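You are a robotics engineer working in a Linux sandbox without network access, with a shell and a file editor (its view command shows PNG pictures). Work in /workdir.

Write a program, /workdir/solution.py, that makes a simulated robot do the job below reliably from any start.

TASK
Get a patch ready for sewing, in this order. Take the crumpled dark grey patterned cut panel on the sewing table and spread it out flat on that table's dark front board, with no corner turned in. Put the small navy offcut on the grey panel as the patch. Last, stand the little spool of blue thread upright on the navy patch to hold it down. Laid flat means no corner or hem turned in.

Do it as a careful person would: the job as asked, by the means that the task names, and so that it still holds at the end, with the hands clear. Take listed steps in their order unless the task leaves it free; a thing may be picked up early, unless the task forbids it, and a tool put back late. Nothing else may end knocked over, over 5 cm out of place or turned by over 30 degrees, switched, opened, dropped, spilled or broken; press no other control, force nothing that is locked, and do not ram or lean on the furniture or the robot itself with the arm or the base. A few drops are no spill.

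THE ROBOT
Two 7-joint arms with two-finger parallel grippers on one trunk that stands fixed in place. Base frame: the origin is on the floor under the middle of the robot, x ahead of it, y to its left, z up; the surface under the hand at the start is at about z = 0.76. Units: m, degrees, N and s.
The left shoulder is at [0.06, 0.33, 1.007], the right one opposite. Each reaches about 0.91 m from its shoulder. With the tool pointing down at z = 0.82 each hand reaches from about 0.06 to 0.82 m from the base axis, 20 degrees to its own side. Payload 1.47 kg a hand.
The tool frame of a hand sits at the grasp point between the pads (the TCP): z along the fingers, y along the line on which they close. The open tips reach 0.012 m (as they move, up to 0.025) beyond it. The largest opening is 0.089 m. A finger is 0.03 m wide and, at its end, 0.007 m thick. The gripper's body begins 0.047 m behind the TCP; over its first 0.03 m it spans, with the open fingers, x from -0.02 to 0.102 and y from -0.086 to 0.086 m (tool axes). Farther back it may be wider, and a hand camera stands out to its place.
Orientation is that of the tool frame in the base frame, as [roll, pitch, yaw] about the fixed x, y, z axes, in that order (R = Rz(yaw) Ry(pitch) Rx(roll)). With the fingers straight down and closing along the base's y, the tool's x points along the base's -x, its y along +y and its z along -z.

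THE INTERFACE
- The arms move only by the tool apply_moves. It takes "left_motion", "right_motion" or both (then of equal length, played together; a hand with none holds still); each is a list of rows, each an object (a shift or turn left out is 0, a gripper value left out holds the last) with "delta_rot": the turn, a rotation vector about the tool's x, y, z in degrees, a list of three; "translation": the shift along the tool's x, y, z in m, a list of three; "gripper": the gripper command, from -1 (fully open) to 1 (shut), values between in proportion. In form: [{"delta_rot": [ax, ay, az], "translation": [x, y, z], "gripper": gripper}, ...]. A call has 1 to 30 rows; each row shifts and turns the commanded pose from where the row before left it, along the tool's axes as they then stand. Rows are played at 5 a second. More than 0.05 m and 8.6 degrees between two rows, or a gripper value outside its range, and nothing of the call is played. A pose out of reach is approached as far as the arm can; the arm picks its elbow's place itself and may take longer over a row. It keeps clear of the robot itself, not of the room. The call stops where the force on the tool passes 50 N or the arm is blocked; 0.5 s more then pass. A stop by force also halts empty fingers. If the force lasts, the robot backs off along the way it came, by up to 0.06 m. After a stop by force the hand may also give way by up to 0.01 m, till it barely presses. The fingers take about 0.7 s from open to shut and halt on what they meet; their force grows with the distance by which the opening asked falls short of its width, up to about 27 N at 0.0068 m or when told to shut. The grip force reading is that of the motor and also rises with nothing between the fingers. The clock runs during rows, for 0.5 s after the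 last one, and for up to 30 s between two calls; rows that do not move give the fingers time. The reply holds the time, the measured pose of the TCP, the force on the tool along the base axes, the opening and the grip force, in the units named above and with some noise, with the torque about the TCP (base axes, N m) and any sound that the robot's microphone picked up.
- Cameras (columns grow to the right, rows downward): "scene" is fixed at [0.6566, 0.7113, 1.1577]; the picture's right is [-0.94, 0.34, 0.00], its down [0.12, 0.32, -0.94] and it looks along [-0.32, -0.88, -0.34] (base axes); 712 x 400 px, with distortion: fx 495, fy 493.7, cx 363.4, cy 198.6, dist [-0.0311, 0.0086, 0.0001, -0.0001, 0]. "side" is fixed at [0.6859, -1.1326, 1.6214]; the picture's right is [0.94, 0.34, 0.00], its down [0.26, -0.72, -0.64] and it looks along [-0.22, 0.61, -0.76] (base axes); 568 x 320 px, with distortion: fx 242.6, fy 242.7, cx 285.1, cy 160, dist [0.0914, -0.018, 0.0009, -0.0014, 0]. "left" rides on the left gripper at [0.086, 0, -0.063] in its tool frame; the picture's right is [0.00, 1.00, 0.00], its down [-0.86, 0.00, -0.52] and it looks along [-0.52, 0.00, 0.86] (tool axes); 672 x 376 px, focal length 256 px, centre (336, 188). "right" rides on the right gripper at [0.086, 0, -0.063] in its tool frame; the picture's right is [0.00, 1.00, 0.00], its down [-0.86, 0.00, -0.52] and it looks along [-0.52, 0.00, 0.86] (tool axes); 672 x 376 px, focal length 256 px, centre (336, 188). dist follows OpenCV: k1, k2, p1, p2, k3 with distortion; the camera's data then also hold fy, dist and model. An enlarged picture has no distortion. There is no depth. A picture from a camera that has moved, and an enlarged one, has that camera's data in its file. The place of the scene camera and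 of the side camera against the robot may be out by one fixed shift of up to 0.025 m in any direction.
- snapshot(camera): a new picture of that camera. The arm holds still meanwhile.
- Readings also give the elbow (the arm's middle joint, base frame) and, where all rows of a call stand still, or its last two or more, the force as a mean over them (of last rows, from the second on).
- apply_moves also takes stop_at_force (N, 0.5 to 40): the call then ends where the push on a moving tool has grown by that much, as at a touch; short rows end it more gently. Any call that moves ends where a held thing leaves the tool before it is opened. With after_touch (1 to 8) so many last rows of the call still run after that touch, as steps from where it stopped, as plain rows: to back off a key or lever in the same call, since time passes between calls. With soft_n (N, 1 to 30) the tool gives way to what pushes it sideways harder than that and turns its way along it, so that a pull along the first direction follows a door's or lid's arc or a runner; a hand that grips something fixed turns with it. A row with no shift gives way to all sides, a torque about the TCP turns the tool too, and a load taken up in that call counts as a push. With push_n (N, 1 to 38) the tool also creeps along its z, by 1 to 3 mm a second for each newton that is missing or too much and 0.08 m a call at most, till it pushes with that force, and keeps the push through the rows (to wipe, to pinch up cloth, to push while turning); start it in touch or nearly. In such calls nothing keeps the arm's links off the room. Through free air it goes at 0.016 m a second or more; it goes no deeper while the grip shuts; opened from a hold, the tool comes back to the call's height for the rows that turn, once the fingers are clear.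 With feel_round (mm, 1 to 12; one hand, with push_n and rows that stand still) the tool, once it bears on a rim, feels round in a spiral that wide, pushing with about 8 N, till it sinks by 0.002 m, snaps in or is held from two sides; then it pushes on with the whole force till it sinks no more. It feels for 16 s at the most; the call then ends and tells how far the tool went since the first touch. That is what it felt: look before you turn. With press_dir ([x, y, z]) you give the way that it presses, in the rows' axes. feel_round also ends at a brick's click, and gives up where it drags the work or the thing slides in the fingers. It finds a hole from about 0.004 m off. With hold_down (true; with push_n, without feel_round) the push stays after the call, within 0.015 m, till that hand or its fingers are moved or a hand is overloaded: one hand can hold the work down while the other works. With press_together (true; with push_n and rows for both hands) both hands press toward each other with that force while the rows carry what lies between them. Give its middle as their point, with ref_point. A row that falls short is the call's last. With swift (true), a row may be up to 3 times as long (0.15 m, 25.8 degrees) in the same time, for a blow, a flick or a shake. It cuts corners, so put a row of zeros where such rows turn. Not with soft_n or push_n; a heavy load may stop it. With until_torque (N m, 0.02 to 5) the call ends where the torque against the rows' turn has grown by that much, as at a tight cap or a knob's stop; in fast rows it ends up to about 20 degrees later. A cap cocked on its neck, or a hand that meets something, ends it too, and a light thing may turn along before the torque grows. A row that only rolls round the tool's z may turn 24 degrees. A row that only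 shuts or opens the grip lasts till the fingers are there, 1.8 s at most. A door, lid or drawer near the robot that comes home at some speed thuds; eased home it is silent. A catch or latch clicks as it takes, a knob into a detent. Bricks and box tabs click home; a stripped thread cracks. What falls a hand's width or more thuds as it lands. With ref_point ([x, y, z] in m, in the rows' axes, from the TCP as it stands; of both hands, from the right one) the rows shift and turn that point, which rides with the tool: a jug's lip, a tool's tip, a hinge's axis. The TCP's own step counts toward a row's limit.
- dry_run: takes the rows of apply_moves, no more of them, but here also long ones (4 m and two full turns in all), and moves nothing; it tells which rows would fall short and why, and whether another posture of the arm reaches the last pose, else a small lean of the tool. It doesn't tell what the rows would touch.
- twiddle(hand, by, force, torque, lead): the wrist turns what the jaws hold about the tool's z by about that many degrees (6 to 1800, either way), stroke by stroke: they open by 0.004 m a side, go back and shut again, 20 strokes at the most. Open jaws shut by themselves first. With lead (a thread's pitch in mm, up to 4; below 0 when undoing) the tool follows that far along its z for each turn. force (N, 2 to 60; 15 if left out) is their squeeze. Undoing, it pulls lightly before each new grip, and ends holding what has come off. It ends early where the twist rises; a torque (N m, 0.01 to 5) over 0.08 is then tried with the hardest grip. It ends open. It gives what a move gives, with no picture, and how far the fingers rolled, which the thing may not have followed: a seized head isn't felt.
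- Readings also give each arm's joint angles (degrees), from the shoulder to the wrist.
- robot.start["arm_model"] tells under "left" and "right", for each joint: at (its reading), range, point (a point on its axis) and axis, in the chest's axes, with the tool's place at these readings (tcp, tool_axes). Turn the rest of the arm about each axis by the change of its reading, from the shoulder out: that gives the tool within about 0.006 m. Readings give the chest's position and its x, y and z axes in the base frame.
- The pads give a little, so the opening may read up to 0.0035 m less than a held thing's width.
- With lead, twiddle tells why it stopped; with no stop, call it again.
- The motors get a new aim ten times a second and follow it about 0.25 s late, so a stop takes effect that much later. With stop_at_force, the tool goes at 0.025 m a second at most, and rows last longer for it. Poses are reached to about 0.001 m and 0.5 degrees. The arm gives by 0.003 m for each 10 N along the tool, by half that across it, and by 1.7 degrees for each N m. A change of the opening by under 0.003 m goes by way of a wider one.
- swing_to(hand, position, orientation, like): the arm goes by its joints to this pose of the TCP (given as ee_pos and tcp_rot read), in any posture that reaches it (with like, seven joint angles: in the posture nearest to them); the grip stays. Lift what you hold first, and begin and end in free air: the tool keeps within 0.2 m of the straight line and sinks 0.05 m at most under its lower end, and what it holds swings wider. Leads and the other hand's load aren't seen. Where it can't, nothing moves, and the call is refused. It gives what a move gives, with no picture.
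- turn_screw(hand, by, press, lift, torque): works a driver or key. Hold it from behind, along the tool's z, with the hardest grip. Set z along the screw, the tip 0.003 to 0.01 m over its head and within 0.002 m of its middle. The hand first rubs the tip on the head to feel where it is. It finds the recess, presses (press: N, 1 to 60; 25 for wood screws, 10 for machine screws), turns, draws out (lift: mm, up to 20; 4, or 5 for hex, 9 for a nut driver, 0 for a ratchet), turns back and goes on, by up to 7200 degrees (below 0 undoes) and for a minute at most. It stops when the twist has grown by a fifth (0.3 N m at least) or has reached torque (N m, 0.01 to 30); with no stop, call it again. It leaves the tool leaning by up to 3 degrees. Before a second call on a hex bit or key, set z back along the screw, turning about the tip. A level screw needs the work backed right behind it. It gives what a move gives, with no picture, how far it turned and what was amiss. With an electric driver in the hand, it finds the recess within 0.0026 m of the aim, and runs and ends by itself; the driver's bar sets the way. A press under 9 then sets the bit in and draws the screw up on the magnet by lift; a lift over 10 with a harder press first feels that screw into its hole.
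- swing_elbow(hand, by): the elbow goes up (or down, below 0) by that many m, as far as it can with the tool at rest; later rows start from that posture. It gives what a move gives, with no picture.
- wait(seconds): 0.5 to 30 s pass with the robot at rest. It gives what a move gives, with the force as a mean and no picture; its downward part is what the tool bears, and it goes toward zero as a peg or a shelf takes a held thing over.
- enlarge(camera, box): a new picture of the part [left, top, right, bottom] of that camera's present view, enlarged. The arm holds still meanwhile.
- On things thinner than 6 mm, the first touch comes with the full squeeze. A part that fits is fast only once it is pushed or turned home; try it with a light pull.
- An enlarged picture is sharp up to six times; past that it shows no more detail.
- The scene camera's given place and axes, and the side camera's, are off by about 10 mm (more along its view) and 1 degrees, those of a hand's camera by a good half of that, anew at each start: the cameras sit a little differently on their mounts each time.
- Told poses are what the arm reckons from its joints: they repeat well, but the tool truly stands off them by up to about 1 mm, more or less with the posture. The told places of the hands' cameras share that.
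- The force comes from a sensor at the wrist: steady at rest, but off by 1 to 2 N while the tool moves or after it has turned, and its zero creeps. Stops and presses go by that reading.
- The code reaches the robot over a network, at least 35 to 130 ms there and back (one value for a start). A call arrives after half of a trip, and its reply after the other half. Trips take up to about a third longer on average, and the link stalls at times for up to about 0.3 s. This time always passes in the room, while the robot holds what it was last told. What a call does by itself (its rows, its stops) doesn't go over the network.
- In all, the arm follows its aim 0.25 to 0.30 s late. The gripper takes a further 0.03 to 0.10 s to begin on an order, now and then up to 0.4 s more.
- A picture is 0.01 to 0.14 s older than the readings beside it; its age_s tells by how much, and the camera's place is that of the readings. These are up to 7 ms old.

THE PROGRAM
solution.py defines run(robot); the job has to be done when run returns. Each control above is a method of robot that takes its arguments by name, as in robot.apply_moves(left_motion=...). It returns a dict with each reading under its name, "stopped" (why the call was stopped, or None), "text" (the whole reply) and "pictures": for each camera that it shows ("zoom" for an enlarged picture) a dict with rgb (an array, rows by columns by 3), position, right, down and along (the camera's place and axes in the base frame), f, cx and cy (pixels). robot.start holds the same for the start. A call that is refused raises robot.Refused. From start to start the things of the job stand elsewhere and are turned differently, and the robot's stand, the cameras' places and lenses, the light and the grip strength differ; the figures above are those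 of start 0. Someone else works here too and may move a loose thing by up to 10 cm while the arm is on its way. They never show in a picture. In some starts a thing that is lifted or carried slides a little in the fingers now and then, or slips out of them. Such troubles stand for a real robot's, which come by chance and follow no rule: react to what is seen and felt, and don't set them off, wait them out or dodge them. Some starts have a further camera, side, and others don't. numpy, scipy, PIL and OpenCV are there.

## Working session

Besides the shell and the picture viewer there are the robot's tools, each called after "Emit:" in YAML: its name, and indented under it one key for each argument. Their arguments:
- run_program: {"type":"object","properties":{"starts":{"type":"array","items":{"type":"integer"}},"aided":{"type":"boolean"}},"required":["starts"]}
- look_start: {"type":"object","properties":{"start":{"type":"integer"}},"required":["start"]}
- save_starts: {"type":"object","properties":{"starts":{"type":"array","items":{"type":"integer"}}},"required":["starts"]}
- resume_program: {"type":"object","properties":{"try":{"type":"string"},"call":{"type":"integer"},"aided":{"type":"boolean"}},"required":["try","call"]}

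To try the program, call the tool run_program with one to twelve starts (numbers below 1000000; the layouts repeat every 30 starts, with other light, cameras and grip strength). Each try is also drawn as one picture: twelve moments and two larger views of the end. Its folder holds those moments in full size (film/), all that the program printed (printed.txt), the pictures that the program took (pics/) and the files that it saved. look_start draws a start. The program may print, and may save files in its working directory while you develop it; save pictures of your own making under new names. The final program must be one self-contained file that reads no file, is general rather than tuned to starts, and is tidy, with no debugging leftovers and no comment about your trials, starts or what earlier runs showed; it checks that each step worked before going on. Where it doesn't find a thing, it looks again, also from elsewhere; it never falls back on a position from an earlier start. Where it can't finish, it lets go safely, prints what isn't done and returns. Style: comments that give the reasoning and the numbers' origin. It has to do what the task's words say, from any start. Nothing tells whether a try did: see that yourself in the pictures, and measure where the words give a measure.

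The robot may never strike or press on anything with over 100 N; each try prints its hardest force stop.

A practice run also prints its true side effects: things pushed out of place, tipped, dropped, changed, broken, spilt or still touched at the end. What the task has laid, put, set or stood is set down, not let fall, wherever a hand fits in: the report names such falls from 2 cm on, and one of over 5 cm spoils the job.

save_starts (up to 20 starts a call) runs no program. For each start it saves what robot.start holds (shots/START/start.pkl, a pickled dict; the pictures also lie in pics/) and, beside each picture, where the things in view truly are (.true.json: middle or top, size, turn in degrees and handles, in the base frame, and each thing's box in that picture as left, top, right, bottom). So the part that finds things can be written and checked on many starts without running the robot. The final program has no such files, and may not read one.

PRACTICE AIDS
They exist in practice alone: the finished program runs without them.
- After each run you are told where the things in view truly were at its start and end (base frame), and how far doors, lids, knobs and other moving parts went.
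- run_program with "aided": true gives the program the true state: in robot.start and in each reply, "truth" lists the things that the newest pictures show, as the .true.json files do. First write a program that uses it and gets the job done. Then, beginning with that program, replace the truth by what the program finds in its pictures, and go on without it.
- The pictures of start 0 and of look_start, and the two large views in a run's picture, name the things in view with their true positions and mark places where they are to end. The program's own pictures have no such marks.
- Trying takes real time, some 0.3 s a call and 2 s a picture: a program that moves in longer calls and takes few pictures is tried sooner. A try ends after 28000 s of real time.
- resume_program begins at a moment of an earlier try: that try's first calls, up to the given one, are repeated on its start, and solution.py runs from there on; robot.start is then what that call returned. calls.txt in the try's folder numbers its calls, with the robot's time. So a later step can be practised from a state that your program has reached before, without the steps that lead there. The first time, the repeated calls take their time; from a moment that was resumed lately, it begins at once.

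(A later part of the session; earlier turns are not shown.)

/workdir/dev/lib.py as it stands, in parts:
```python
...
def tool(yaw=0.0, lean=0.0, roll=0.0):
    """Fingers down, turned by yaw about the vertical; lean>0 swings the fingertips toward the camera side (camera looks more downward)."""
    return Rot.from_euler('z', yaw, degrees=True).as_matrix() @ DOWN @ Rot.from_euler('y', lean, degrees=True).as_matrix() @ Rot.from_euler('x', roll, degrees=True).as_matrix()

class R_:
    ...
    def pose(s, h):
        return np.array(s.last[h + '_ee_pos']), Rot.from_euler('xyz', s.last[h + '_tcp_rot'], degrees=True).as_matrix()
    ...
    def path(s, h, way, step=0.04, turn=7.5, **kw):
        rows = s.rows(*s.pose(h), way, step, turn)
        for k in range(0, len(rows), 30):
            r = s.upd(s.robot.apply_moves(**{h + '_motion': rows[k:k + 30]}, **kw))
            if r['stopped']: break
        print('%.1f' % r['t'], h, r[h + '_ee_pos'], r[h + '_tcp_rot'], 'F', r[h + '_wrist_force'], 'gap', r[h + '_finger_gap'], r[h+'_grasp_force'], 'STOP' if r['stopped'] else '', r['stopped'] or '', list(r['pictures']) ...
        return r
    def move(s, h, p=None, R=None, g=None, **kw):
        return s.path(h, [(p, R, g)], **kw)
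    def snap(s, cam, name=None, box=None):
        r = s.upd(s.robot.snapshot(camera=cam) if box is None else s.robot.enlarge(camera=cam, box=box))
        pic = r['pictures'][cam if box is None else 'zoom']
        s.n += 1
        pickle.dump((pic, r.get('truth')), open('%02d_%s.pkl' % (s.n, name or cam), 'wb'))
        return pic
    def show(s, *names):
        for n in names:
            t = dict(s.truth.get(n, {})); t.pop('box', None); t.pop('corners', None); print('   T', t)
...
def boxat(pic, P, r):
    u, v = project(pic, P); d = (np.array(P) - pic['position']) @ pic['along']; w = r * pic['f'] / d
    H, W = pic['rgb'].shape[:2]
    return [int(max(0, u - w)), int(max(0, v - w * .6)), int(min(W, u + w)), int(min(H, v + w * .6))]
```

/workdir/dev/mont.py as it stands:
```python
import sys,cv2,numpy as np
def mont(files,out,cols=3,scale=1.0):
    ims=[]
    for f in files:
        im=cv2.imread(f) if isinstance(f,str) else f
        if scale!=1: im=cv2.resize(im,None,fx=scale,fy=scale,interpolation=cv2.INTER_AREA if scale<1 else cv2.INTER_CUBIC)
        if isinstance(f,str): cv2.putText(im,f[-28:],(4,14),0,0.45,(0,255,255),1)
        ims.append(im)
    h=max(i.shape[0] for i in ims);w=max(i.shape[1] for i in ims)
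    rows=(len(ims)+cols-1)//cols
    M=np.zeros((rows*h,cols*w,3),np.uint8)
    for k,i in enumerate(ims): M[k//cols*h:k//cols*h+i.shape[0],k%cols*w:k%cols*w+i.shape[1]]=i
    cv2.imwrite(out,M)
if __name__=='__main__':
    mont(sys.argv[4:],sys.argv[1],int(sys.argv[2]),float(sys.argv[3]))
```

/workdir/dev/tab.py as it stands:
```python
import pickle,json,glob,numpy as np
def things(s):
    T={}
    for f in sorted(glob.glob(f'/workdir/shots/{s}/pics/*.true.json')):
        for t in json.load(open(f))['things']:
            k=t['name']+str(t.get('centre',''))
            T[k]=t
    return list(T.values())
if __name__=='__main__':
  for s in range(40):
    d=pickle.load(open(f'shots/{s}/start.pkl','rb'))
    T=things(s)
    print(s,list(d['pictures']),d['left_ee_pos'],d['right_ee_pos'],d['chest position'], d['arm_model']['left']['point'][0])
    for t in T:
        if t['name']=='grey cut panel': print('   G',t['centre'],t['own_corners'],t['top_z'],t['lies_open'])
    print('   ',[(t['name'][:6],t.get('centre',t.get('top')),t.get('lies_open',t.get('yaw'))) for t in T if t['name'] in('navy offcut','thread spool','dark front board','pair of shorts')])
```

View /tmp/m.png

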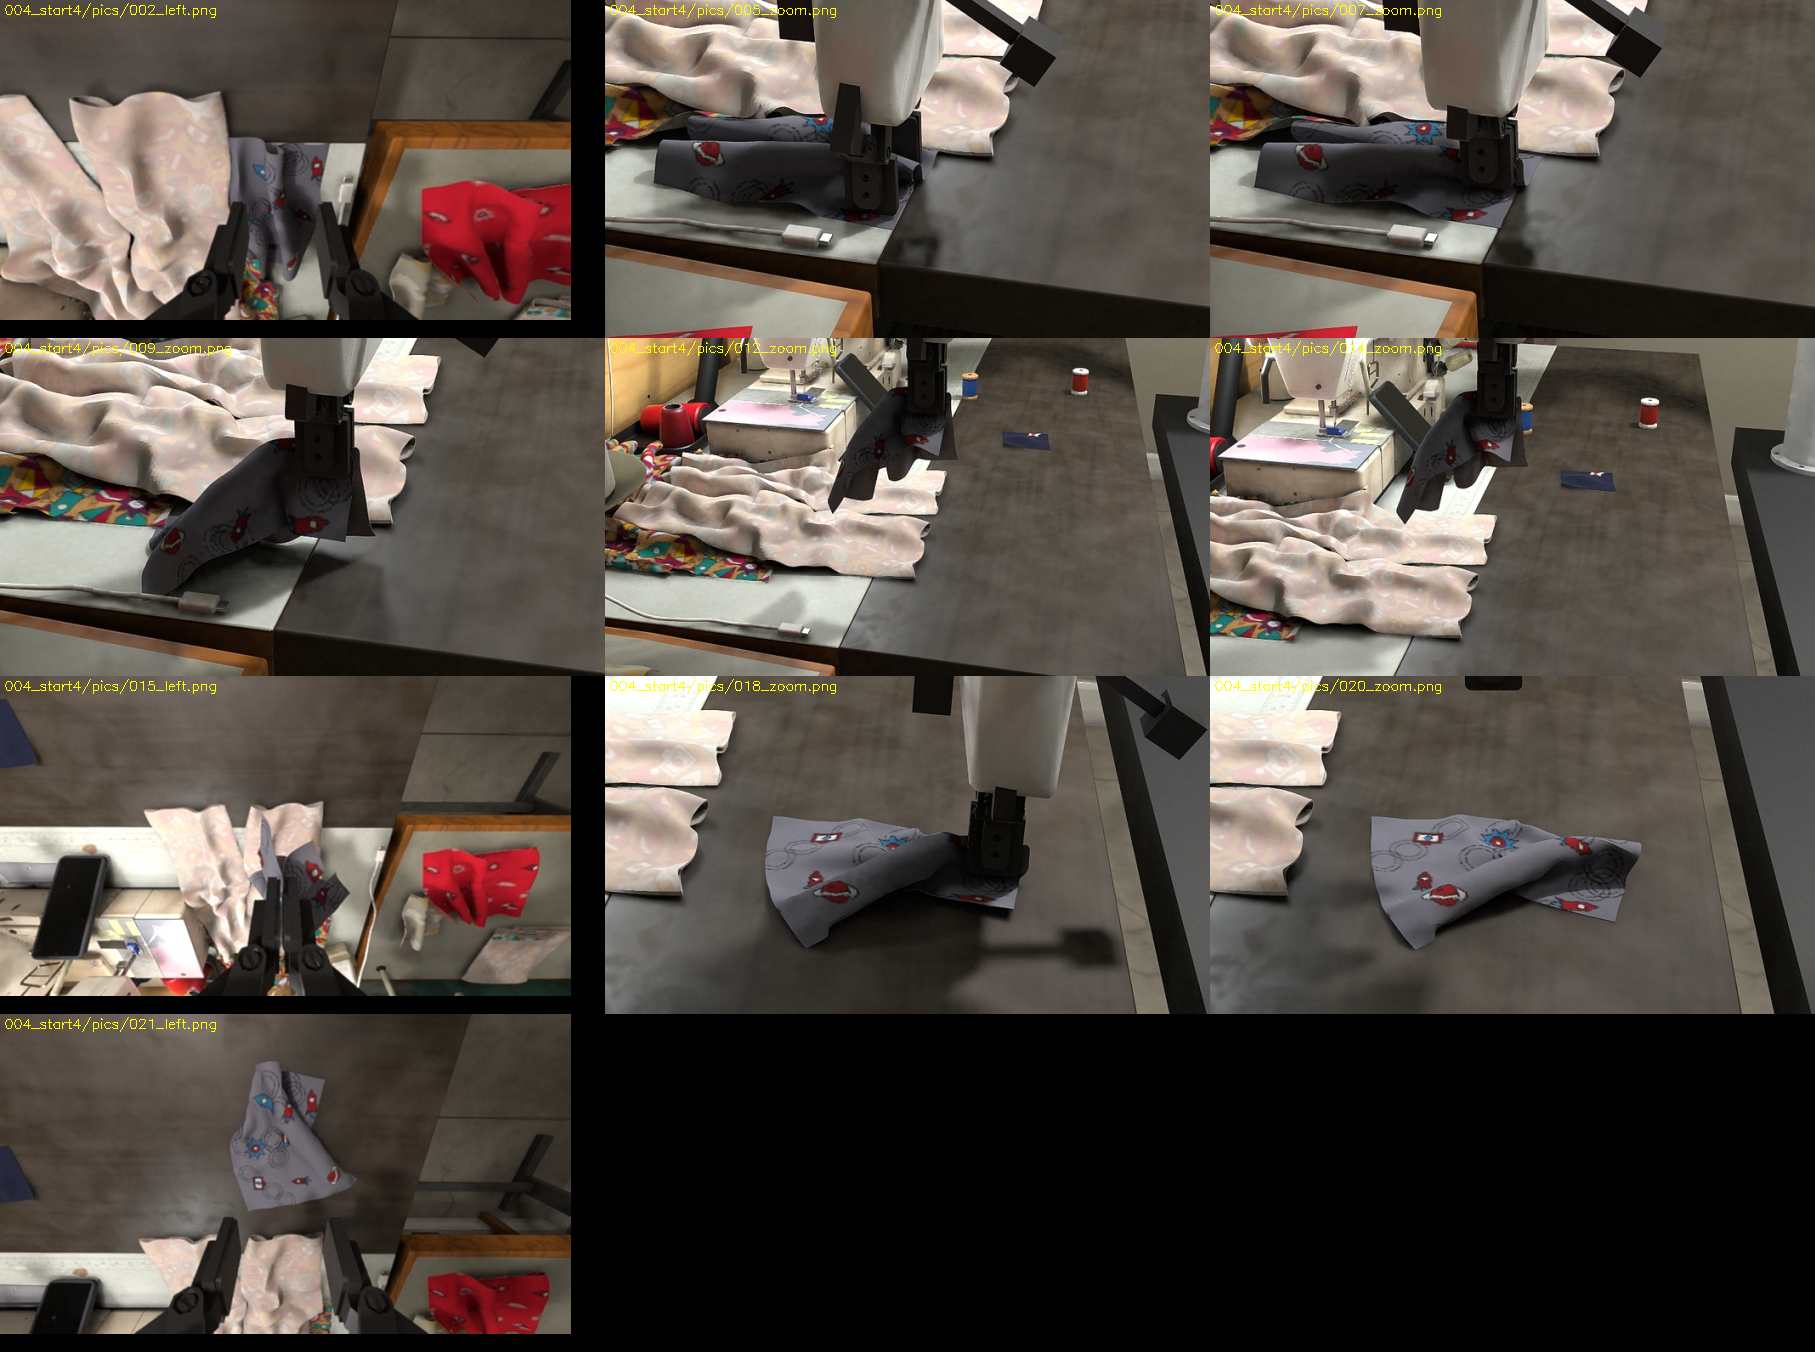

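```bash
cd /workdir; cat > dev/e3.py <<'E'
def G(gap): return 1 - 2 * gap / 0.089
def run(robot):
    b = R_(robot)
    sc = robot.start['pictures']['scene']
    def look(P, r=0.17):
        b.snap('scene', box=boxat(sc, P, r)); b.show('grey cut panel')
    x, y = 0.522, 0.321
    b.move('left', [0.56, 0.29, 0.86], tool(0, 0))
    pic = b.snap('left')
    b.snap('left', box=boxat(pic, [0.57, 0.29, 0.77], 0.15))
    b.path('left', [([x, y, 0.82], None, G(0.022), 3), ([x, y, 0.795], None, None, 2)])
    r = b.move('left', [x, y, 0.775], tool(0, 0), stop_at_force=3)
    b.path('left', [(None, None, None, 2), (None, None, 1, 4)], push_n=4)
    look([x, y, 0.78], 0.12)
    b.move('left', [x, y - 0.0, 0.85], step=0.02)
    look([x, y, 0.8])
    b.move('left', [x - 0.02, y - 0.02, 0.99], step=0.03)
    look([x - 0.0, y, 0.87], 0.25)
    b.move('left', [x - 0.1, y - 0.2, 0.99], step=0.03)
    look([x - 0.08, y - 0.2, 0.87], 0.25)
    b.snap('left')
    b.path('left', [([0.40, y - 0.2, 0.93], None, None), ([0.34, y - 0.15, 0.85], None, None)], step=0.02)
    look([0.35, y - 0.15, 0.80])
    b.path('left', [([0.28, y - 0.09, 0.795], None, None)], step=0.02)
    look([0.35, y - 0.15, 0.78])
    b.path('left', [(None, None, G(0.03), 3), ([0.28, y - 0.09, 0.83], None, None), ([0.35, y - 0.15, 0.90], tool(0, 5), -1)], step=0.03)
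    look([0.35, y - 0.15, 0.78])
    b.snap('left')
    b.show('pair of shorts', 'small printed cut panel')
E
cat dev/lib.py dev/e3.py > solution.py
```

```text
(no output)
```

Emit:
run_program:
  starts: [4]
  aided: true

```text
start 4: the program ran to its end; ended at 22 s after 21 calls; force stops 0; side effects: none; picture: runs/005_start4/film.png
truly, at the start (base frame, m): grey cut panel middle [0.582, 0.281, 0.769], its own corners [[0.505, 0.332, 0.76], [0.5, 0.23, 0.76], [0.653, 0.234, 0.76], [0.665, 0.315, 0.761]], 59% lying open; dark front board top [0.355, -0.26, 0.76], turned -90.0 degrees; navy offcut middle [0.38, -0.142, 0.761], its own corners [[0.341, -0.114, 0.76], [0.349, -0.173, 0.761], [0.418, -0.171, 0.76], [0.41, -0.113, 0.767]], 100% lying open; thread spool middle [0.492, -0.312, 0.781], turned 175.0 degrees; left needle tension knob middle [0.608, -0.303, 1.031], turned to 90.0 degrees (shut 0.0, open 180.0); middle needle tension knob middle [0.608, -0.325, 0.979], turned to 90.0 degrees (shut 0.0, open 180.0); right needle tension knob middle [0.614, -0.345, 0.936], turned to 90.0 degrees (shut 0.0, open 180.0); spreader tension knob middle [0.613, -0.358, 0.889], turned to 90.0 degrees (shut 0.0, open 180.0); oil filler lid middle [0.686, -0.185, 1.058], turned to -0.0 degrees (shut 0.0, open 110.0); phone middle [0.605, -0.124, 0.818], turned 90.0 degrees; looper cover door middle [0.626, -0.246, 0.812], turned to -0.0 degrees (shut 0.0, open 80.0); looper tension knob middle [0.604, -0.365, 0.851], turned to 90.0 degrees (shut 0.0, open 180.0); folded steel cover middle [0.593, -0.228, 0.764], turned -90.0 degrees; thread spool middle [0.305, -0.381, 0.781], turned -90.0 degrees; needle bar middle [0.688, -0.052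, 0.883], slid to 0.0 (shut 0.0, open 0.018); foot pressure knob middle [0.702, -0.049, 1.074], turned to 90.0 degrees (shut 0.0, open 180.0)
truly, at the end (base frame, m): grey cut panel middle [0.336, 0.167, 0.768], its own corners [[0.262, 0.244, 0.764], [0.291, 0.155, 0.76], [0.398, 0.087, 0.763], [0.354, 0.166, 0.76]], 66% lying open; dark front board top [0.355, -0.26, 0.76], turned -90.0 degrees; navy offcut middle [0.38, -0.142, 0.761], its own corners [[0.341, -0.114, 0.76], [0.349, -0.173, 0.761], [0.418, -0.171, 0.76], [0.41, -0.113, 0.767]], 100% lying open; thread spool middle [0.492, -0.312, 0.781], turned 175.0 degrees; left needle tension knob middle [0.608, -0.303, 1.031], turned to 90.0 degrees (shut 0.0, open 180.0); middle needle tension knob middle [0.608, -0.325, 0.979], turned to 90.0 degrees (shut 0.0, open 180.0); right needle tension knob middle [0.614, -0.345, 0.936], turned to 90.0 degrees (shut 0.0, open 180.0); spreader tension knob middle [0.613, -0.358, 0.889], turned to 90.0 degrees (shut 0.0, open 180.0); oil filler lid middle [0.686, -0.185, 1.058], turned to -0.0 degrees (shut 0.0, open 110.0); phone middle [0.605, -0.124, 0.818], turned 90.0 degrees; looper cover door middle [0.626, -0.246, 0.812], turned to -0.0 degrees (shut 0.0, open 80.0); looper tension knob middle [0.604, -0.365, 0.851], turned to 90.0 degrees (shut 0.0, open 180.0); folded steel cover middle [0.593, -0.228, 0.764], turned -90.0 degrees; thread spool middle [0.305, -0.381, 0.781], turned -90.0 degrees; phone connector middle [0.553, 0.351, 0.763], turned -90.0 degrees; needle bar middle [0.688, -0.052, 0.883], slid to 0.0 (shut 0.0, open 0.018)
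truly, parts that move: left needle tension knob turns from 0 (shut) to 180 (open) degrees: 90 at the start, 90 to 90 on the way, 90 at the end; middle needle tension knob turns from 0 (shut) to 180 (open) degrees: 90 at the start, 90 to 90 on the way, 90 at the end; right needle tension knob turns from 0 (shut) to 180 (open) degrees: 90 at the start, 90 to 90 on the way, 90 at the end; spreader tension knob turns from 0 (shut) to 180 (open) degrees: 90 at the start, 90 to 90 on the way, 90 at the end; oil filler lid turns from 0 (shut) to 110 (open) degrees: -0 at the start, -0 to -0 on the way, -0 at the end; looper cover door turns from 0 (shut) to 80 (open) degrees: -0 at the start, -0 to -0 on the way, -0 at the end; looper tension knob turns from 0 (shut) to 180 (open) degrees: 90 at the start, 90 to 90 on the way, 90 at the end; needle bar slides from 0 (shut) to 18 (open) mm: 0 at the start, 0 to 0 on the way, 0 at the end
.8] gap 0.002 27.5   []
   T {'name': 'grey cut panel', 'centre': [0.582, 0.284, 0.769], 'top_z': 0.785, 'own_corners': [[0.505, 0.321, 0.76], [0.5, 0.23, 0.76], [0.653, 0.234, 0.76], [0.664, 0.331, 0.76]], 'lies_open': 0.63}
9.3 left [0.5215, 0.3221, 0.848] [179.9, 0.1, -179.9] F [-0.3, -0.1, -0.4] gap 0.002 28.0   []
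   T {'name': 'grey cut panel', 'centre': [0.578, 0.292, 0.778], 'top_z': 0.831, 'own_corners': [[0.504, 0.322, 0.822], [0.5, 0.23, 0.76], [0.653, 0.234, 0.76], [0.637, 0.363, 0.768]], 'lies_open': 0.68}
11.5 left [0.502, 0.3011, 0.9904] [179.9, 0.1, -179.9] F [-0.2, -0.2, -0.4] gap 0.002 27.8   []
   T {'name': 'grey cut panel', 'centre': [0.526, 0.302, 0.883], 'top_z': 0.974, 'own_corners': [[0.484, 0.302, 0.965], [0.48, 0.325, 0.841], [0.582, 0.297, 0.791], [0.482, 0.326, 0.865]], 'lies_open': 0.21}
13.8 left [0.4214, 0.1209, 0.9896] [179.9, 0.0, -179.9] F [0.1, -0.1, 0.2] gap 0.002 27.9   []
   T {'name': 'grey cut panel', 'centre': [0.447, 0.122, 0.882], 'top_z': 0.973, 'own_corners': [[0.404, 0.121, 0.964], [0.407, 0.151, 0.84], [0.502, 0.111, 0.791], [0.402, 0.152, 0.865]], 'lies_open': 0.21}
16.7 left [0.3408, 0.1713, 0.8503] [-180.0, 0.1, -179.8] F [-0.4, -0.1, -0.3] gap 0.002 27.5   []
   T {'name': 'grey cut panel', 'centre': [0.397, 0.141, 0.783], 'top_z': 0.834, 'own_corners': [[0.323, 0.171, 0.825], [0.363, 0.124, 0.763], [0.481, 0.107, 0.772], [0.376, 0.139, 0.76]], 'lies_open': 0.41}
18.8 left [0.2794, 0.2311, 0.7952] [-180.0, 0.0, -179.8] F [-0.2, 0.0, -0.1] gap 0.002 28.5   []
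   T {'name': 'grey cut panel', 'centre': [0.336, 0.166, 0.768], 'top_z': 0.784, 'own_corners': [[0.262, 0.231, 0.769], [0.29, 0.155, 0.76], [0.398, 0.087, 0.762], [0.354, 0.164, 0.76]], 'lies_open': 0.63}
21.8 left [0.3499, 0.17, 0.9002] [-179.9, -5.0, 179.6] F [-0.2, -0.5, -0.3] gap 0.0887 0.1   []
   T {'name': 'grey cut panel', 'centre': [0.336, 0.167, 0.768], 'top_z': 0.784, 'own_corners': [[0.262, 0.244, 0.764], [0.291, 0.155, 0.76], [0.398, 0.087, 0.763], [0.354, 0.166, 0.76]], 'lies_open': 0.66}
   T {'name': 'pair of shorts', 'centre': [0.64, 0.136, 0.773], 'top_z': 0.801, 'own_corners': [[0.462, 0.249, 0.762], [0.476, -0.005, 0.763], [0.81, 0.072, 0.792], [0.812, 0.224, 0.778]], 'lies_open': 0.68, 'neck': [0.807, 0.146, 0.768]}
   T {'name': 'small printed cut panel', 'centre': [0.685, 0.208, 0.768], 'top_z': 0.786, 'own_corners': [[0.617, 0.266, 0.786], [0.602, 0.156, 0.76], [0.755, 0.164, 0.761], [0.756, 0.287, 0.774]], 'lies_open': 0.61}
```

```bash
cd /workdir; cat > dev/last.sh <<'E'
#!/bin/bash
# montage of the newest run's pictures
d=${3:-$(ls -d /workdir/runs/* | tail -1)}
python3 /workdir/dev/mont.py /tmp/m.png ${1:-3} ${2:-0.7} $(ls $d/pics/*.png | grep -v /000_)
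E
chmod +x dev/last.sh; dev/last.sh
```

```text
(no output)
```

View /tmp/m.png

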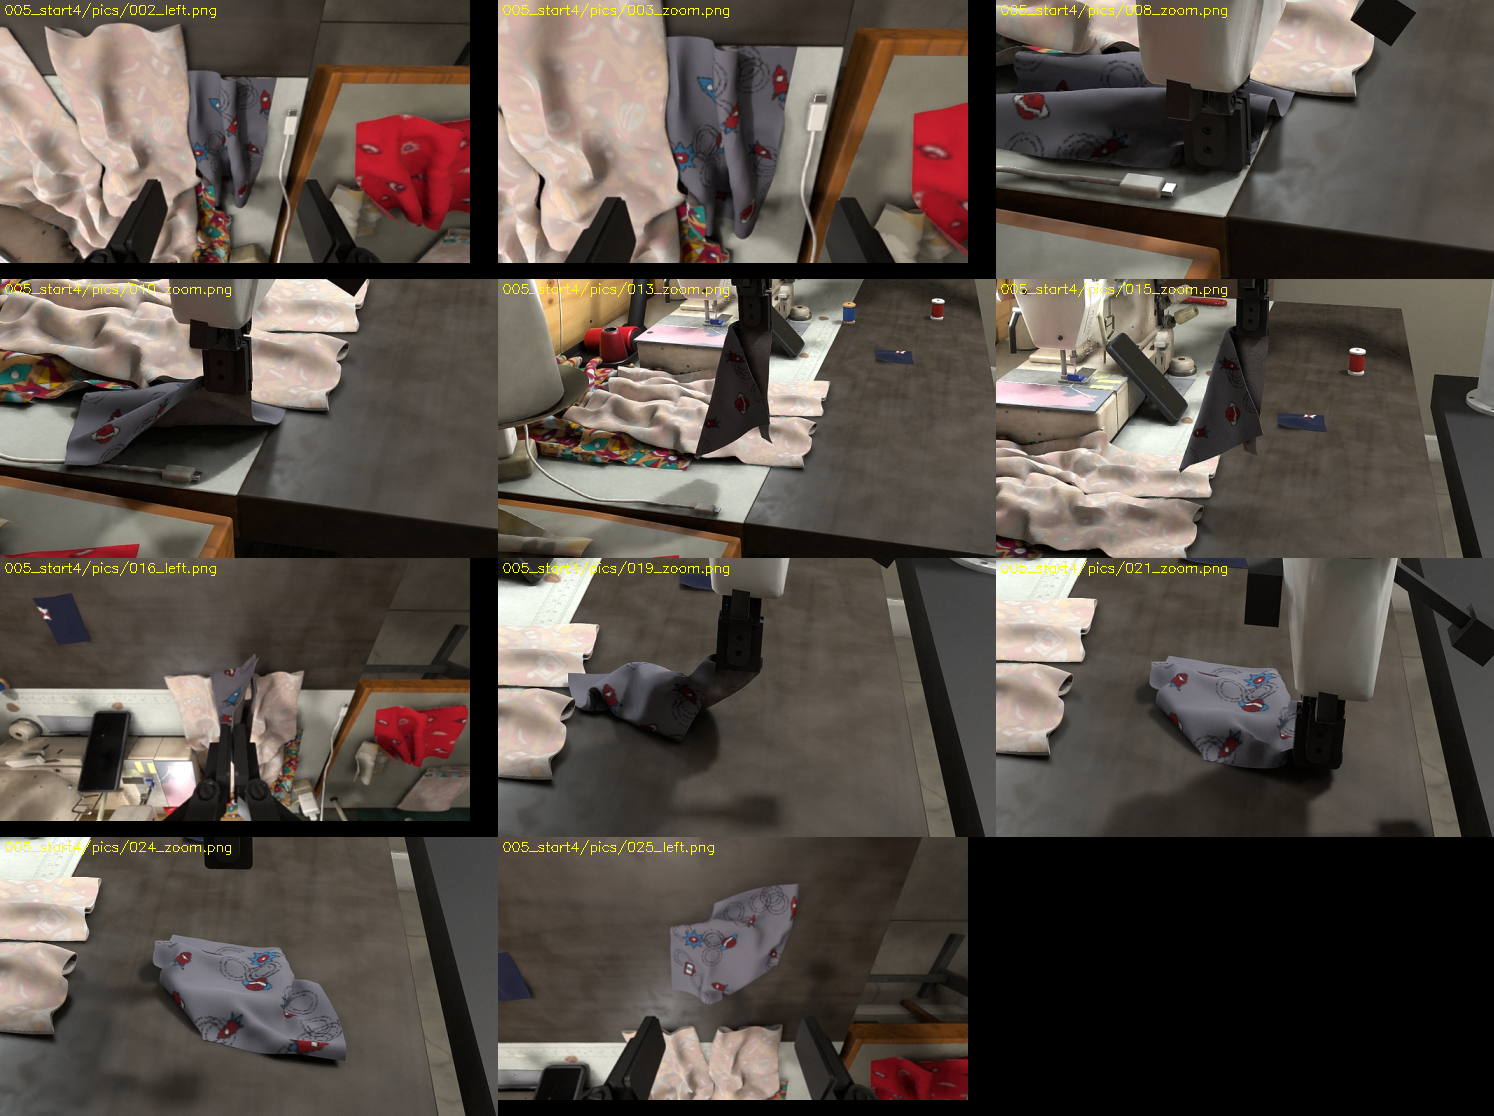

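```bash
cd /workdir; cat > dev/e4.py <<'E'
def G(gap): return 1 - 2 * gap / 0.089
def run(robot):
    b = R_(robot)
    sc = robot.start['pictures']['scene']
    def look(P, r=0.15):
        b.snap('scene', box=boxat(sc, P, r)); b.show('grey cut panel')
    x, y = 0.522, 0.293
    b.path('left', [([x, y, 0.83], tool(), G(0.04)), ([x, y, 0.795], None, None, 2)])
    r = b.move('left', [x, y, 0.775], tool(0, 0), stop_at_force=3)
    p, R = b.pose('left')
    b.path('left', [(p + [0, 0, 0.004], None, None), (None, None, 1, 4), ([x - 0.01, y + 0.005, 0.815], None, None, 3), ([x - 0.1, y + 0.005, 0.815], None, None, 5)])
    look([x - 0.03, y, 0.78])
    b.path('left', [([0.285, y, 0.795], None, None, 7)])
    look([0.35, y, 0.78])
    r = b.move('left', [0.285, y, 0.775], tool(0, 0), stop_at_force=3)
    b.path('left', [(None, None, G(g), 1) for g in (0.01, 0.02, 0.03, 0.04, 0.05, 0.06, 0.06)], push_n=3)
    look([0.35, y, 0.78])
    b.path('left', [([0.285, y, 0.83], None, None), ([0.37, y - 0.03, 0.88], tool(0, 0), -1)], step=0.03)
    look([0.35, y, 0.78])
    b.snap('left')
    c = np.array(b.truth['grey cut panel']['own_corners'])
    m = (c[1] + c[2]) / 2; x, y = m[0], m[1] + 0.012
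    b.path('left', [([x, y, 0.82], tool(), 1, 4), ([x, y, 0.797], None, None, 2)])
    r = b.move('left', [x, y, 0.775], tool(0, 0), stop_at_force=3)
    p, R = b.pose('left')
    b.path('left', [(p + [0, -0.1, 0], None, None, 10)], push_n=3)
    look([0.35, y, 0.78])
    p, R = b.pose('left')
    b.path('left', [(p + [0, 0, 0.04], None, None), ([0.37, y - 0.03, 0.88], tool(0, 0), -1)], step=0.03)
    look([0.35, y, 0.78])
    b.snap('left')
    b.show('pair of shorts', 'small printed cut panel')
E
cat dev/lib.py dev/e4.py > solution.py
```

```text
(no output)
```

Emit:
run_program:
  starts: [4]
  aided: true

```text
start 4: the program ran to its end; ended at 26 s after 19 calls; force stops 0; side effects: none; picture: runs/006_start4/film.png
truly, at the start (base frame, m): grey cut panel middle [0.582, 0.281, 0.769], its own corners [[0.505, 0.332, 0.76], [0.5, 0.23, 0.76], [0.653, 0.234, 0.76], [0.665, 0.315, 0.761]], 59% lying open; dark front board top [0.355, -0.26, 0.76], turned -90.0 degrees; navy offcut middle [0.38, -0.142, 0.761], its own corners [[0.341, -0.114, 0.76], [0.349, -0.173, 0.761], [0.418, -0.171, 0.76], [0.41, -0.113, 0.767]], 100% lying open; thread spool middle [0.492, -0.312, 0.781], turned 175.0 degrees; left needle tension knob middle [0.608, -0.303, 1.031], turned to 90.0 degrees (shut 0.0, open 180.0); middle needle tension knob middle [0.608, -0.325, 0.979], turned to 90.0 degrees (shut 0.0, open 180.0); right needle tension knob middle [0.614, -0.345, 0.936], turned to 90.0 degrees (shut 0.0, open 180.0); spreader tension knob middle [0.613, -0.358, 0.889], turned to 90.0 degrees (shut 0.0, open 180.0); oil filler lid middle [0.686, -0.185, 1.058], turned to -0.0 degrees (shut 0.0, open 110.0); phone middle [0.605, -0.124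, 0.818], turned 90.0 degrees; looper cover door middle [0.626, -0.246, 0.812], turned to -0.0 degrees (shut 0.0, open 80.0); looper tension knob middle [0.604, -0.365, 0.851], turned to 90.0 degrees (shut 0.0, open 180.0); folded steel cover middle [0.593, -0.228, 0.764], turned -90.0 degrees; thread spool middle [0.305, -0.381, 0.781], turned -90.0 degrees; needle bar middle [0.688, -0.052, 0.883], slid to 0.0 (shut 0.0, open 0.018); foot pressure knob middle [0.702, -0.049, 1.074], turned to 90.0 degrees (shut 0.0, open 180.0)
truly, at the end (base frame, m): grey cut panel middle [0.347, 0.195, 0.761], its own corners [[0.263, 0.271, 0.76], [0.264, 0.125, 0.763], [0.429, 0.121, 0.763], [0.427, 0.265, 0.76]], 100% lying open; dark front board top [0.355, -0.26, 0.76], turned -90.0 degrees; navy offcut middle [0.38, -0.142, 0.761], its own corners [[0.341, -0.114, 0.76], [0.349, -0.173, 0.761], [0.418, -0.171, 0.76], [0.41, -0.113, 0.767]], 100% lying open; thread spool middle [0.492, -0.312, 0.781], turned 175.0 degrees; left needle tension knob middle [0.608, -0.303, 1.031], turned to 90.0 degrees (shut 0.0, open 180.0); middle needle tension knob middle [0.608, -0.325, 0.979], turned to 90.0 degrees (shut 0.0, open 180.0); right needle tension knob middle [0.614, -0.345, 0.936], turned to 90.0 degrees (shut 0.0, open 180.0); spreader tension knob middle [0.613, -0.358, 0.889], turned to 90.0 degrees (shut 0.0, open 180.0); oil filler lid middle [0.686, -0.185, 1.058], turned to -0.0 degrees (shut 0.0, open 110.0); phone middle [0.605, -0.124, 0.818], turned 90.0 degrees; looper cover door middle [0.626, -0.246, 0.812], turned to -0.0 degrees (shut 0.0, open 80.0); looper tension knob middle [0.604, -0.365, 0.851], turned to 90.0 degrees (shut 0.0, open 180.0); phone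 connector middle [0.553, 0.351, 0.763], turned -90.0 degrees; folded steel cover middle [0.593, -0.228, 0.764], turned -90.0 degrees; pair of shorts middle [0.64, 0.136, 0.773], its own corners (two of the hem, then the upper outer ends) [[0.459, 0.248, 0.762], [0.476, -0.005, 0.763], [0.81, 0.072, 0.792], [0.812, 0.224, 0.778]], the middle of its top edge [0.807, 0.146, 0.768], 68% lying open; thread spool middle [0.305, -0.381, 0.781], turned -90.0 degrees
truly, parts that move: left needle tension knob turns from 0 (shut) to 180 (open) degrees: 90 at the start, 90 to 90 on the way, 90 at the end; middle needle tension knob turns from 0 (shut) to 180 (open) degrees: 90 at the start, 90 to 90 on the way, 90 at the end; right needle tension knob turns from 0 (shut) to 180 (open) degrees: 90 at the start, 90 to 90 on the way, 90 at the end; spreader tension knob turns from 0 (shut) to 180 (open) degrees: 90 at the start, 90 to 90 on the way, 90 at the end; oil filler lid turns from 0 (shut) to 110 (open) degrees: -0 at the start, -0 to -0 on the way, -0 at the end; looper cover door turns from 0 (shut) to 80 (open) degrees: -0 at the start, -0 to -0 on the way, -0 at the end; looper tension knob turns from 0 (shut) to 180 (open) degrees: 90 at the start, 90 to 90 on the way, 90 at the end; needle bar slides from 0 (shut) to 18 (open) mm: 0 at the start, 0 to 0 on the way, 0 at the end
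gap 0.002 27.4   []
   T {'name': 'grey cut panel', 'centre': [0.346, 0.288, 0.769], 'top_z': 0.793, 'own_corners': [[0.267, 0.328, 0.76], [0.262, 0.24, 0.763], [0.428, 0.242, 0.763], [0.426, 0.334, 0.762]], 'lies_open': 0.63}
11.7 left [0.2862, 0.2927, 0.7885] [-179.9, -0.2, 179.9] F [-0.2, 0.2, 0.7] gap 0.002 27.6 STOP stopped in row 1 (left hand): the force on the tool changed by as much as was asked; the commanded pose now lies on the row's line, as far along as the tool got []
15.0 left [0.2856, 0.2925, 0.7824] [180.0, 0.3, 180.0] F [-1.0, 0.6, 3.2] gap 0.0604 0.7   []
   T {'name': 'grey cut panel', 'centre': [0.346, 0.287, 0.766], 'top_z': 0.785, 'own_corners': [[0.264, 0.344, 0.76], [0.262, 0.226, 0.763], [0.427, 0.223, 0.763], [0.426, 0.348, 0.76]], 'lies_open': 0.82}
17.0 left [0.3705, 0.2634, 0.8788] [-179.9, 0.0, 179.9] F [0.2, -0.1, 0.1] gap 0.0887 0.1   []
   T {'name': 'grey cut panel', 'centre': [0.346, 0.287, 0.766], 'top_z': 0.785, 'own_corners': [[0.264, 0.344, 0.76], [0.262, 0.226, 0.763], [0.427, 0.223, 0.763], [0.426, 0.348, 0.76]], 'lies_open': 0.82}
19.3 left [0.3435, 0.2373, 0.7964] [180.0, -0.2, -180.0] F [-0.2, 0.3, 0.1] gap 0.0 19.9   []
20.8 left [0.3448, 0.2361, 0.7857] [180.0, -0.1, -180.0] F [-0.4, -0.2, 0.7] gap 0.0 19.2 STOP stopped in row 1 (left hand): the force on the tool changed by as much as was asked; the commanded pose now lies on the row's line, as far along as the tool got []
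23.4 left [0.3452, 0.1361, 0.7859] [179.9, -0.1, -179.8] F [0.2, 0.8, 3.8] gap 0.0 19.1   []
   T {'name': 'grey cut panel', 'centre': [0.347, 0.195, 0.761], 'top_z': 0.767, 'own_corners': [[0.263, 0.271, 0.76], [0.264, 0.125, 0.763], [0.43, 0.121, 0.763], [0.427, 0.265, 0.76]], 'lies_open': 1.0}
25.5 left [0.3694, 0.2073, 0.879] [-180.0, -0.1, -180.0] F [-0.2, -0.1, 0.1] gap 0.0887 0.1   []
   T {'name': 'grey cut panel', 'centre': [0.347, 0.195, 0.761], 'top_z': 0.767, 'own_corners': [[0.263, 0.271, 0.76], [0.264, 0.125, 0.763], [0.429, 0.121, 0.763], [0.427, 0.265, 0.76]], 'lies_open': 1.0}
   T {'name': 'pair of shorts', 'centre': [0.64, 0.136, 0.773], 'top_z': 0.801, 'own_corners': [[0.459, 0.248, 0.762], [0.476, -0.005, 0.763], [0.81, 0.072, 0.792], [0.812, 0.224, 0.778]], 'lies_open': 0.68, 'neck': [0.807, 0.146, 0.768]}
   T {'name': 'small printed cut panel', 'centre': [0.685, 0.209, 0.767], 'top_z': 0.782, 'own_corners': [[0.605, 0.279, 0.762], [0.602, 0.156, 0.76], [0.755, 0.164, 0.761], [0.758, 0.286, 0.774]], 'lies_open': 0.64}
```

```bash
cd /workdir; dev/last.sh; head -12 $(ls -d /workdir/runs/* | tail -1)/printed.txt | cut -c1-230
```

```text
2.5 left [0.5221, 0.2935, 0.795] [180.0, 0.0, 180.0] F [-0.1, 0.3, 0.4] gap 0.0405 0.1   []
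4.0 left [0.5229, 0.2933, 0.7857] [180.0, 0.0, 180.0] F [-0.5, -0.1, 0.5] gap 0.0405 0.1 STOP stopped in row 1 (left hand): the force on the tool changed by as much as was asked; the commanded pose now lies on the row's line, as f
8.0 left [0.4211, 0.2975, 0.8147] [180.0, -0.1, 179.9] F [-0.2, -0.1, -0.2] gap 0.002 28.2   []
   T {'name': 'grey cut panel', 'centre': [0.48, 0.297, 0.777], 'top_z': 0.813, 'own_corners': [[0.403, 0.328, 0.769], [0.402, 0.252, 0.761], [0.565, 0.267, 0.762], [0.555, 0.344, 0.76]], 'lies_open': 0.51}
10.2 left [0.2855, 0.2924, 0.7946] [-179.9, -0.2, 179.9] F [-0.1, 0.2, -0.4] gap 0.002 27.4   []
   T {'name': 'grey cut panel', 'centre': [0.346, 0.288, 0.769], 'top_z': 0.793, 'own_corners': [[0.267, 0.328, 0.76], [0.262, 0.24, 0.763], [0.428, 0.242, 0.763], [0.426, 0.334, 0.762]], 'lies_open': 0.63}
11.7 left [0.2862, 0.2927, 0.7885] [-179.9, -0.2, 179.9] F [-0.2, 0.2, 0.7] gap 0.002 27.6 STOP stopped in row 1 (left hand): the force on the tool changed by as much as was asked; the commanded pose now lies on the row's line, as
15.0 left [0.2856, 0.2925, 0.7824] [180.0, 0.3, 180.0] F [-1.0, 0.6, 3.2] gap 0.0604 0.7   []
   T {'name': 'grey cut panel', 'centre': [0.346, 0.287, 0.766], 'top_z': 0.785, 'own_corners': [[0.264, 0.344, 0.76], [0.262, 0.226, 0.763], [0.427, 0.223, 0.763], [0.426, 0.348, 0.76]], 'lies_open': 0.82}
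17.0 left [0.3705, 0.2634, 0.8788] [-179.9, 0.0, 179.9] F [0.2, -0.1, 0.1] gap 0.0887 0.1   []
   T {'name': 'grey cut panel', 'centre': [0.346, 0.287, 0.766], 'top_z': 0.785, 'own_corners': [[0.264, 0.344, 0.76], [0.262, 0.226, 0.763], [0.427, 0.223, 0.763], [0.426, 0.348, 0.76]], 'lies_open': 0.82}
19.3 left [0.3435, 0.2373, 0.7964] [180.0, -0.2, -180.0] F [-0.2, 0.3, 0.1] gap 0.0 19.9   []
```

View /tmp/m.png

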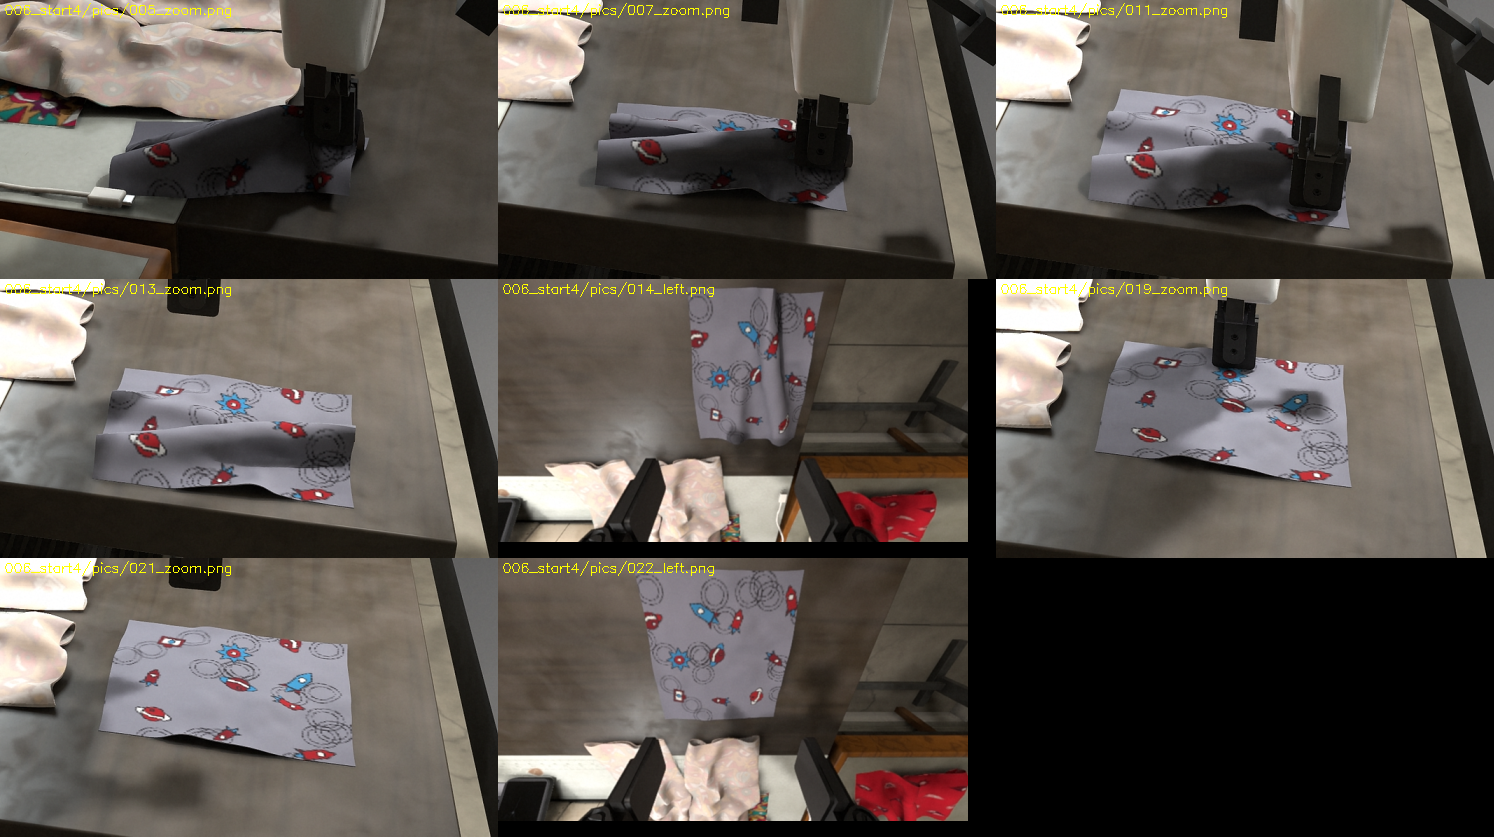

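```bash
cd /workdir
cat > dev/e5.py <<'E'
def G(gap): return 1 - 2 * gap / 0.089
def run(robot):
    b = R_(robot)
    sc = b.snap('scene')
    def look(P, r=0.09):
        b.snap('scene', box=boxat(sc, P, r)); b.show('navy offcut')
    b.move('left', [0.33, 0.48, 1.05], tool(45, 0))
    x, y = 0.38, -0.142
    b.path('right', [([x, y, 0.83], tool(), G(0.022)), ([x, y, 0.795], None, None, 2)])
    r = b.move('right', [x, y, 0.775], tool(0, 0), stop_at_force=3)
    b.path('right', [(None, None, None, 2), (None, None, 1, 4)], push_n=4)
    look([x, y, 0.78])
    b.move('right', [x, y, 0.82], step=0.015)
    look([x, y, 0.78])
    x, y = 0.347, 0.195
    b.move('right', [x, y, 0.82], step=0.03)
    look([x, y, 0.78])
    r = b.move('right', [x, y, 0.775], tool(0, 0), stop_at_force=3)
    look([x, y, 0.78])
    b.path('right', [(None, None, G(g), 1) for g in (0.008, 0.016, 0.024, 0.028, 0.028)], push_n=3)
    look([x, y, 0.78])
    b.path('right', [([x, y, 0.82], None, None), ([x, y, 0.88], tool(0, 0), -1)], step=0.03)
    look([x, y, 0.78])
    b.snap('right'); b.show('grey cut panel')
    sx, sy = 0.492, -0.312
    b.path('right', [([sx - 0.03, sy, 0.86], tool(-8), G(0.06))], step=0.05)
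    b.snap('right')
    b.path('right', [([sx, sy, 0.84], tool(-8), G(0.06))], step=0.05)
    b.snap('right')
    b.path('right', [([sx, sy, 0.792], None, None, 4)])
    b.snap('right')
    b.path('right', [(None, None, 1, 5)])
    look([sx, sy, 0.86], 0.25)
    b.path('right', [([sx, sy, 0.805], None, None, 2), ([0.38, -0.2, 0.805], None, None), ([x, y, 0.805], None, None)], step=0.03)
    b.snap('right')
    r = b.move('right', [x, y, 0.78], None, stop_at_force=2)
    b.path('right', [(None, None, G(0.05), 4), ([x, y, 0.86], None, None, 4)])
    look([x, y, 0.78], 0.13)
    b.snap('right'); b.show('grey cut panel')
E
cat dev/lib.py dev/e5.py > solution.py
```

```text
(no output)
```

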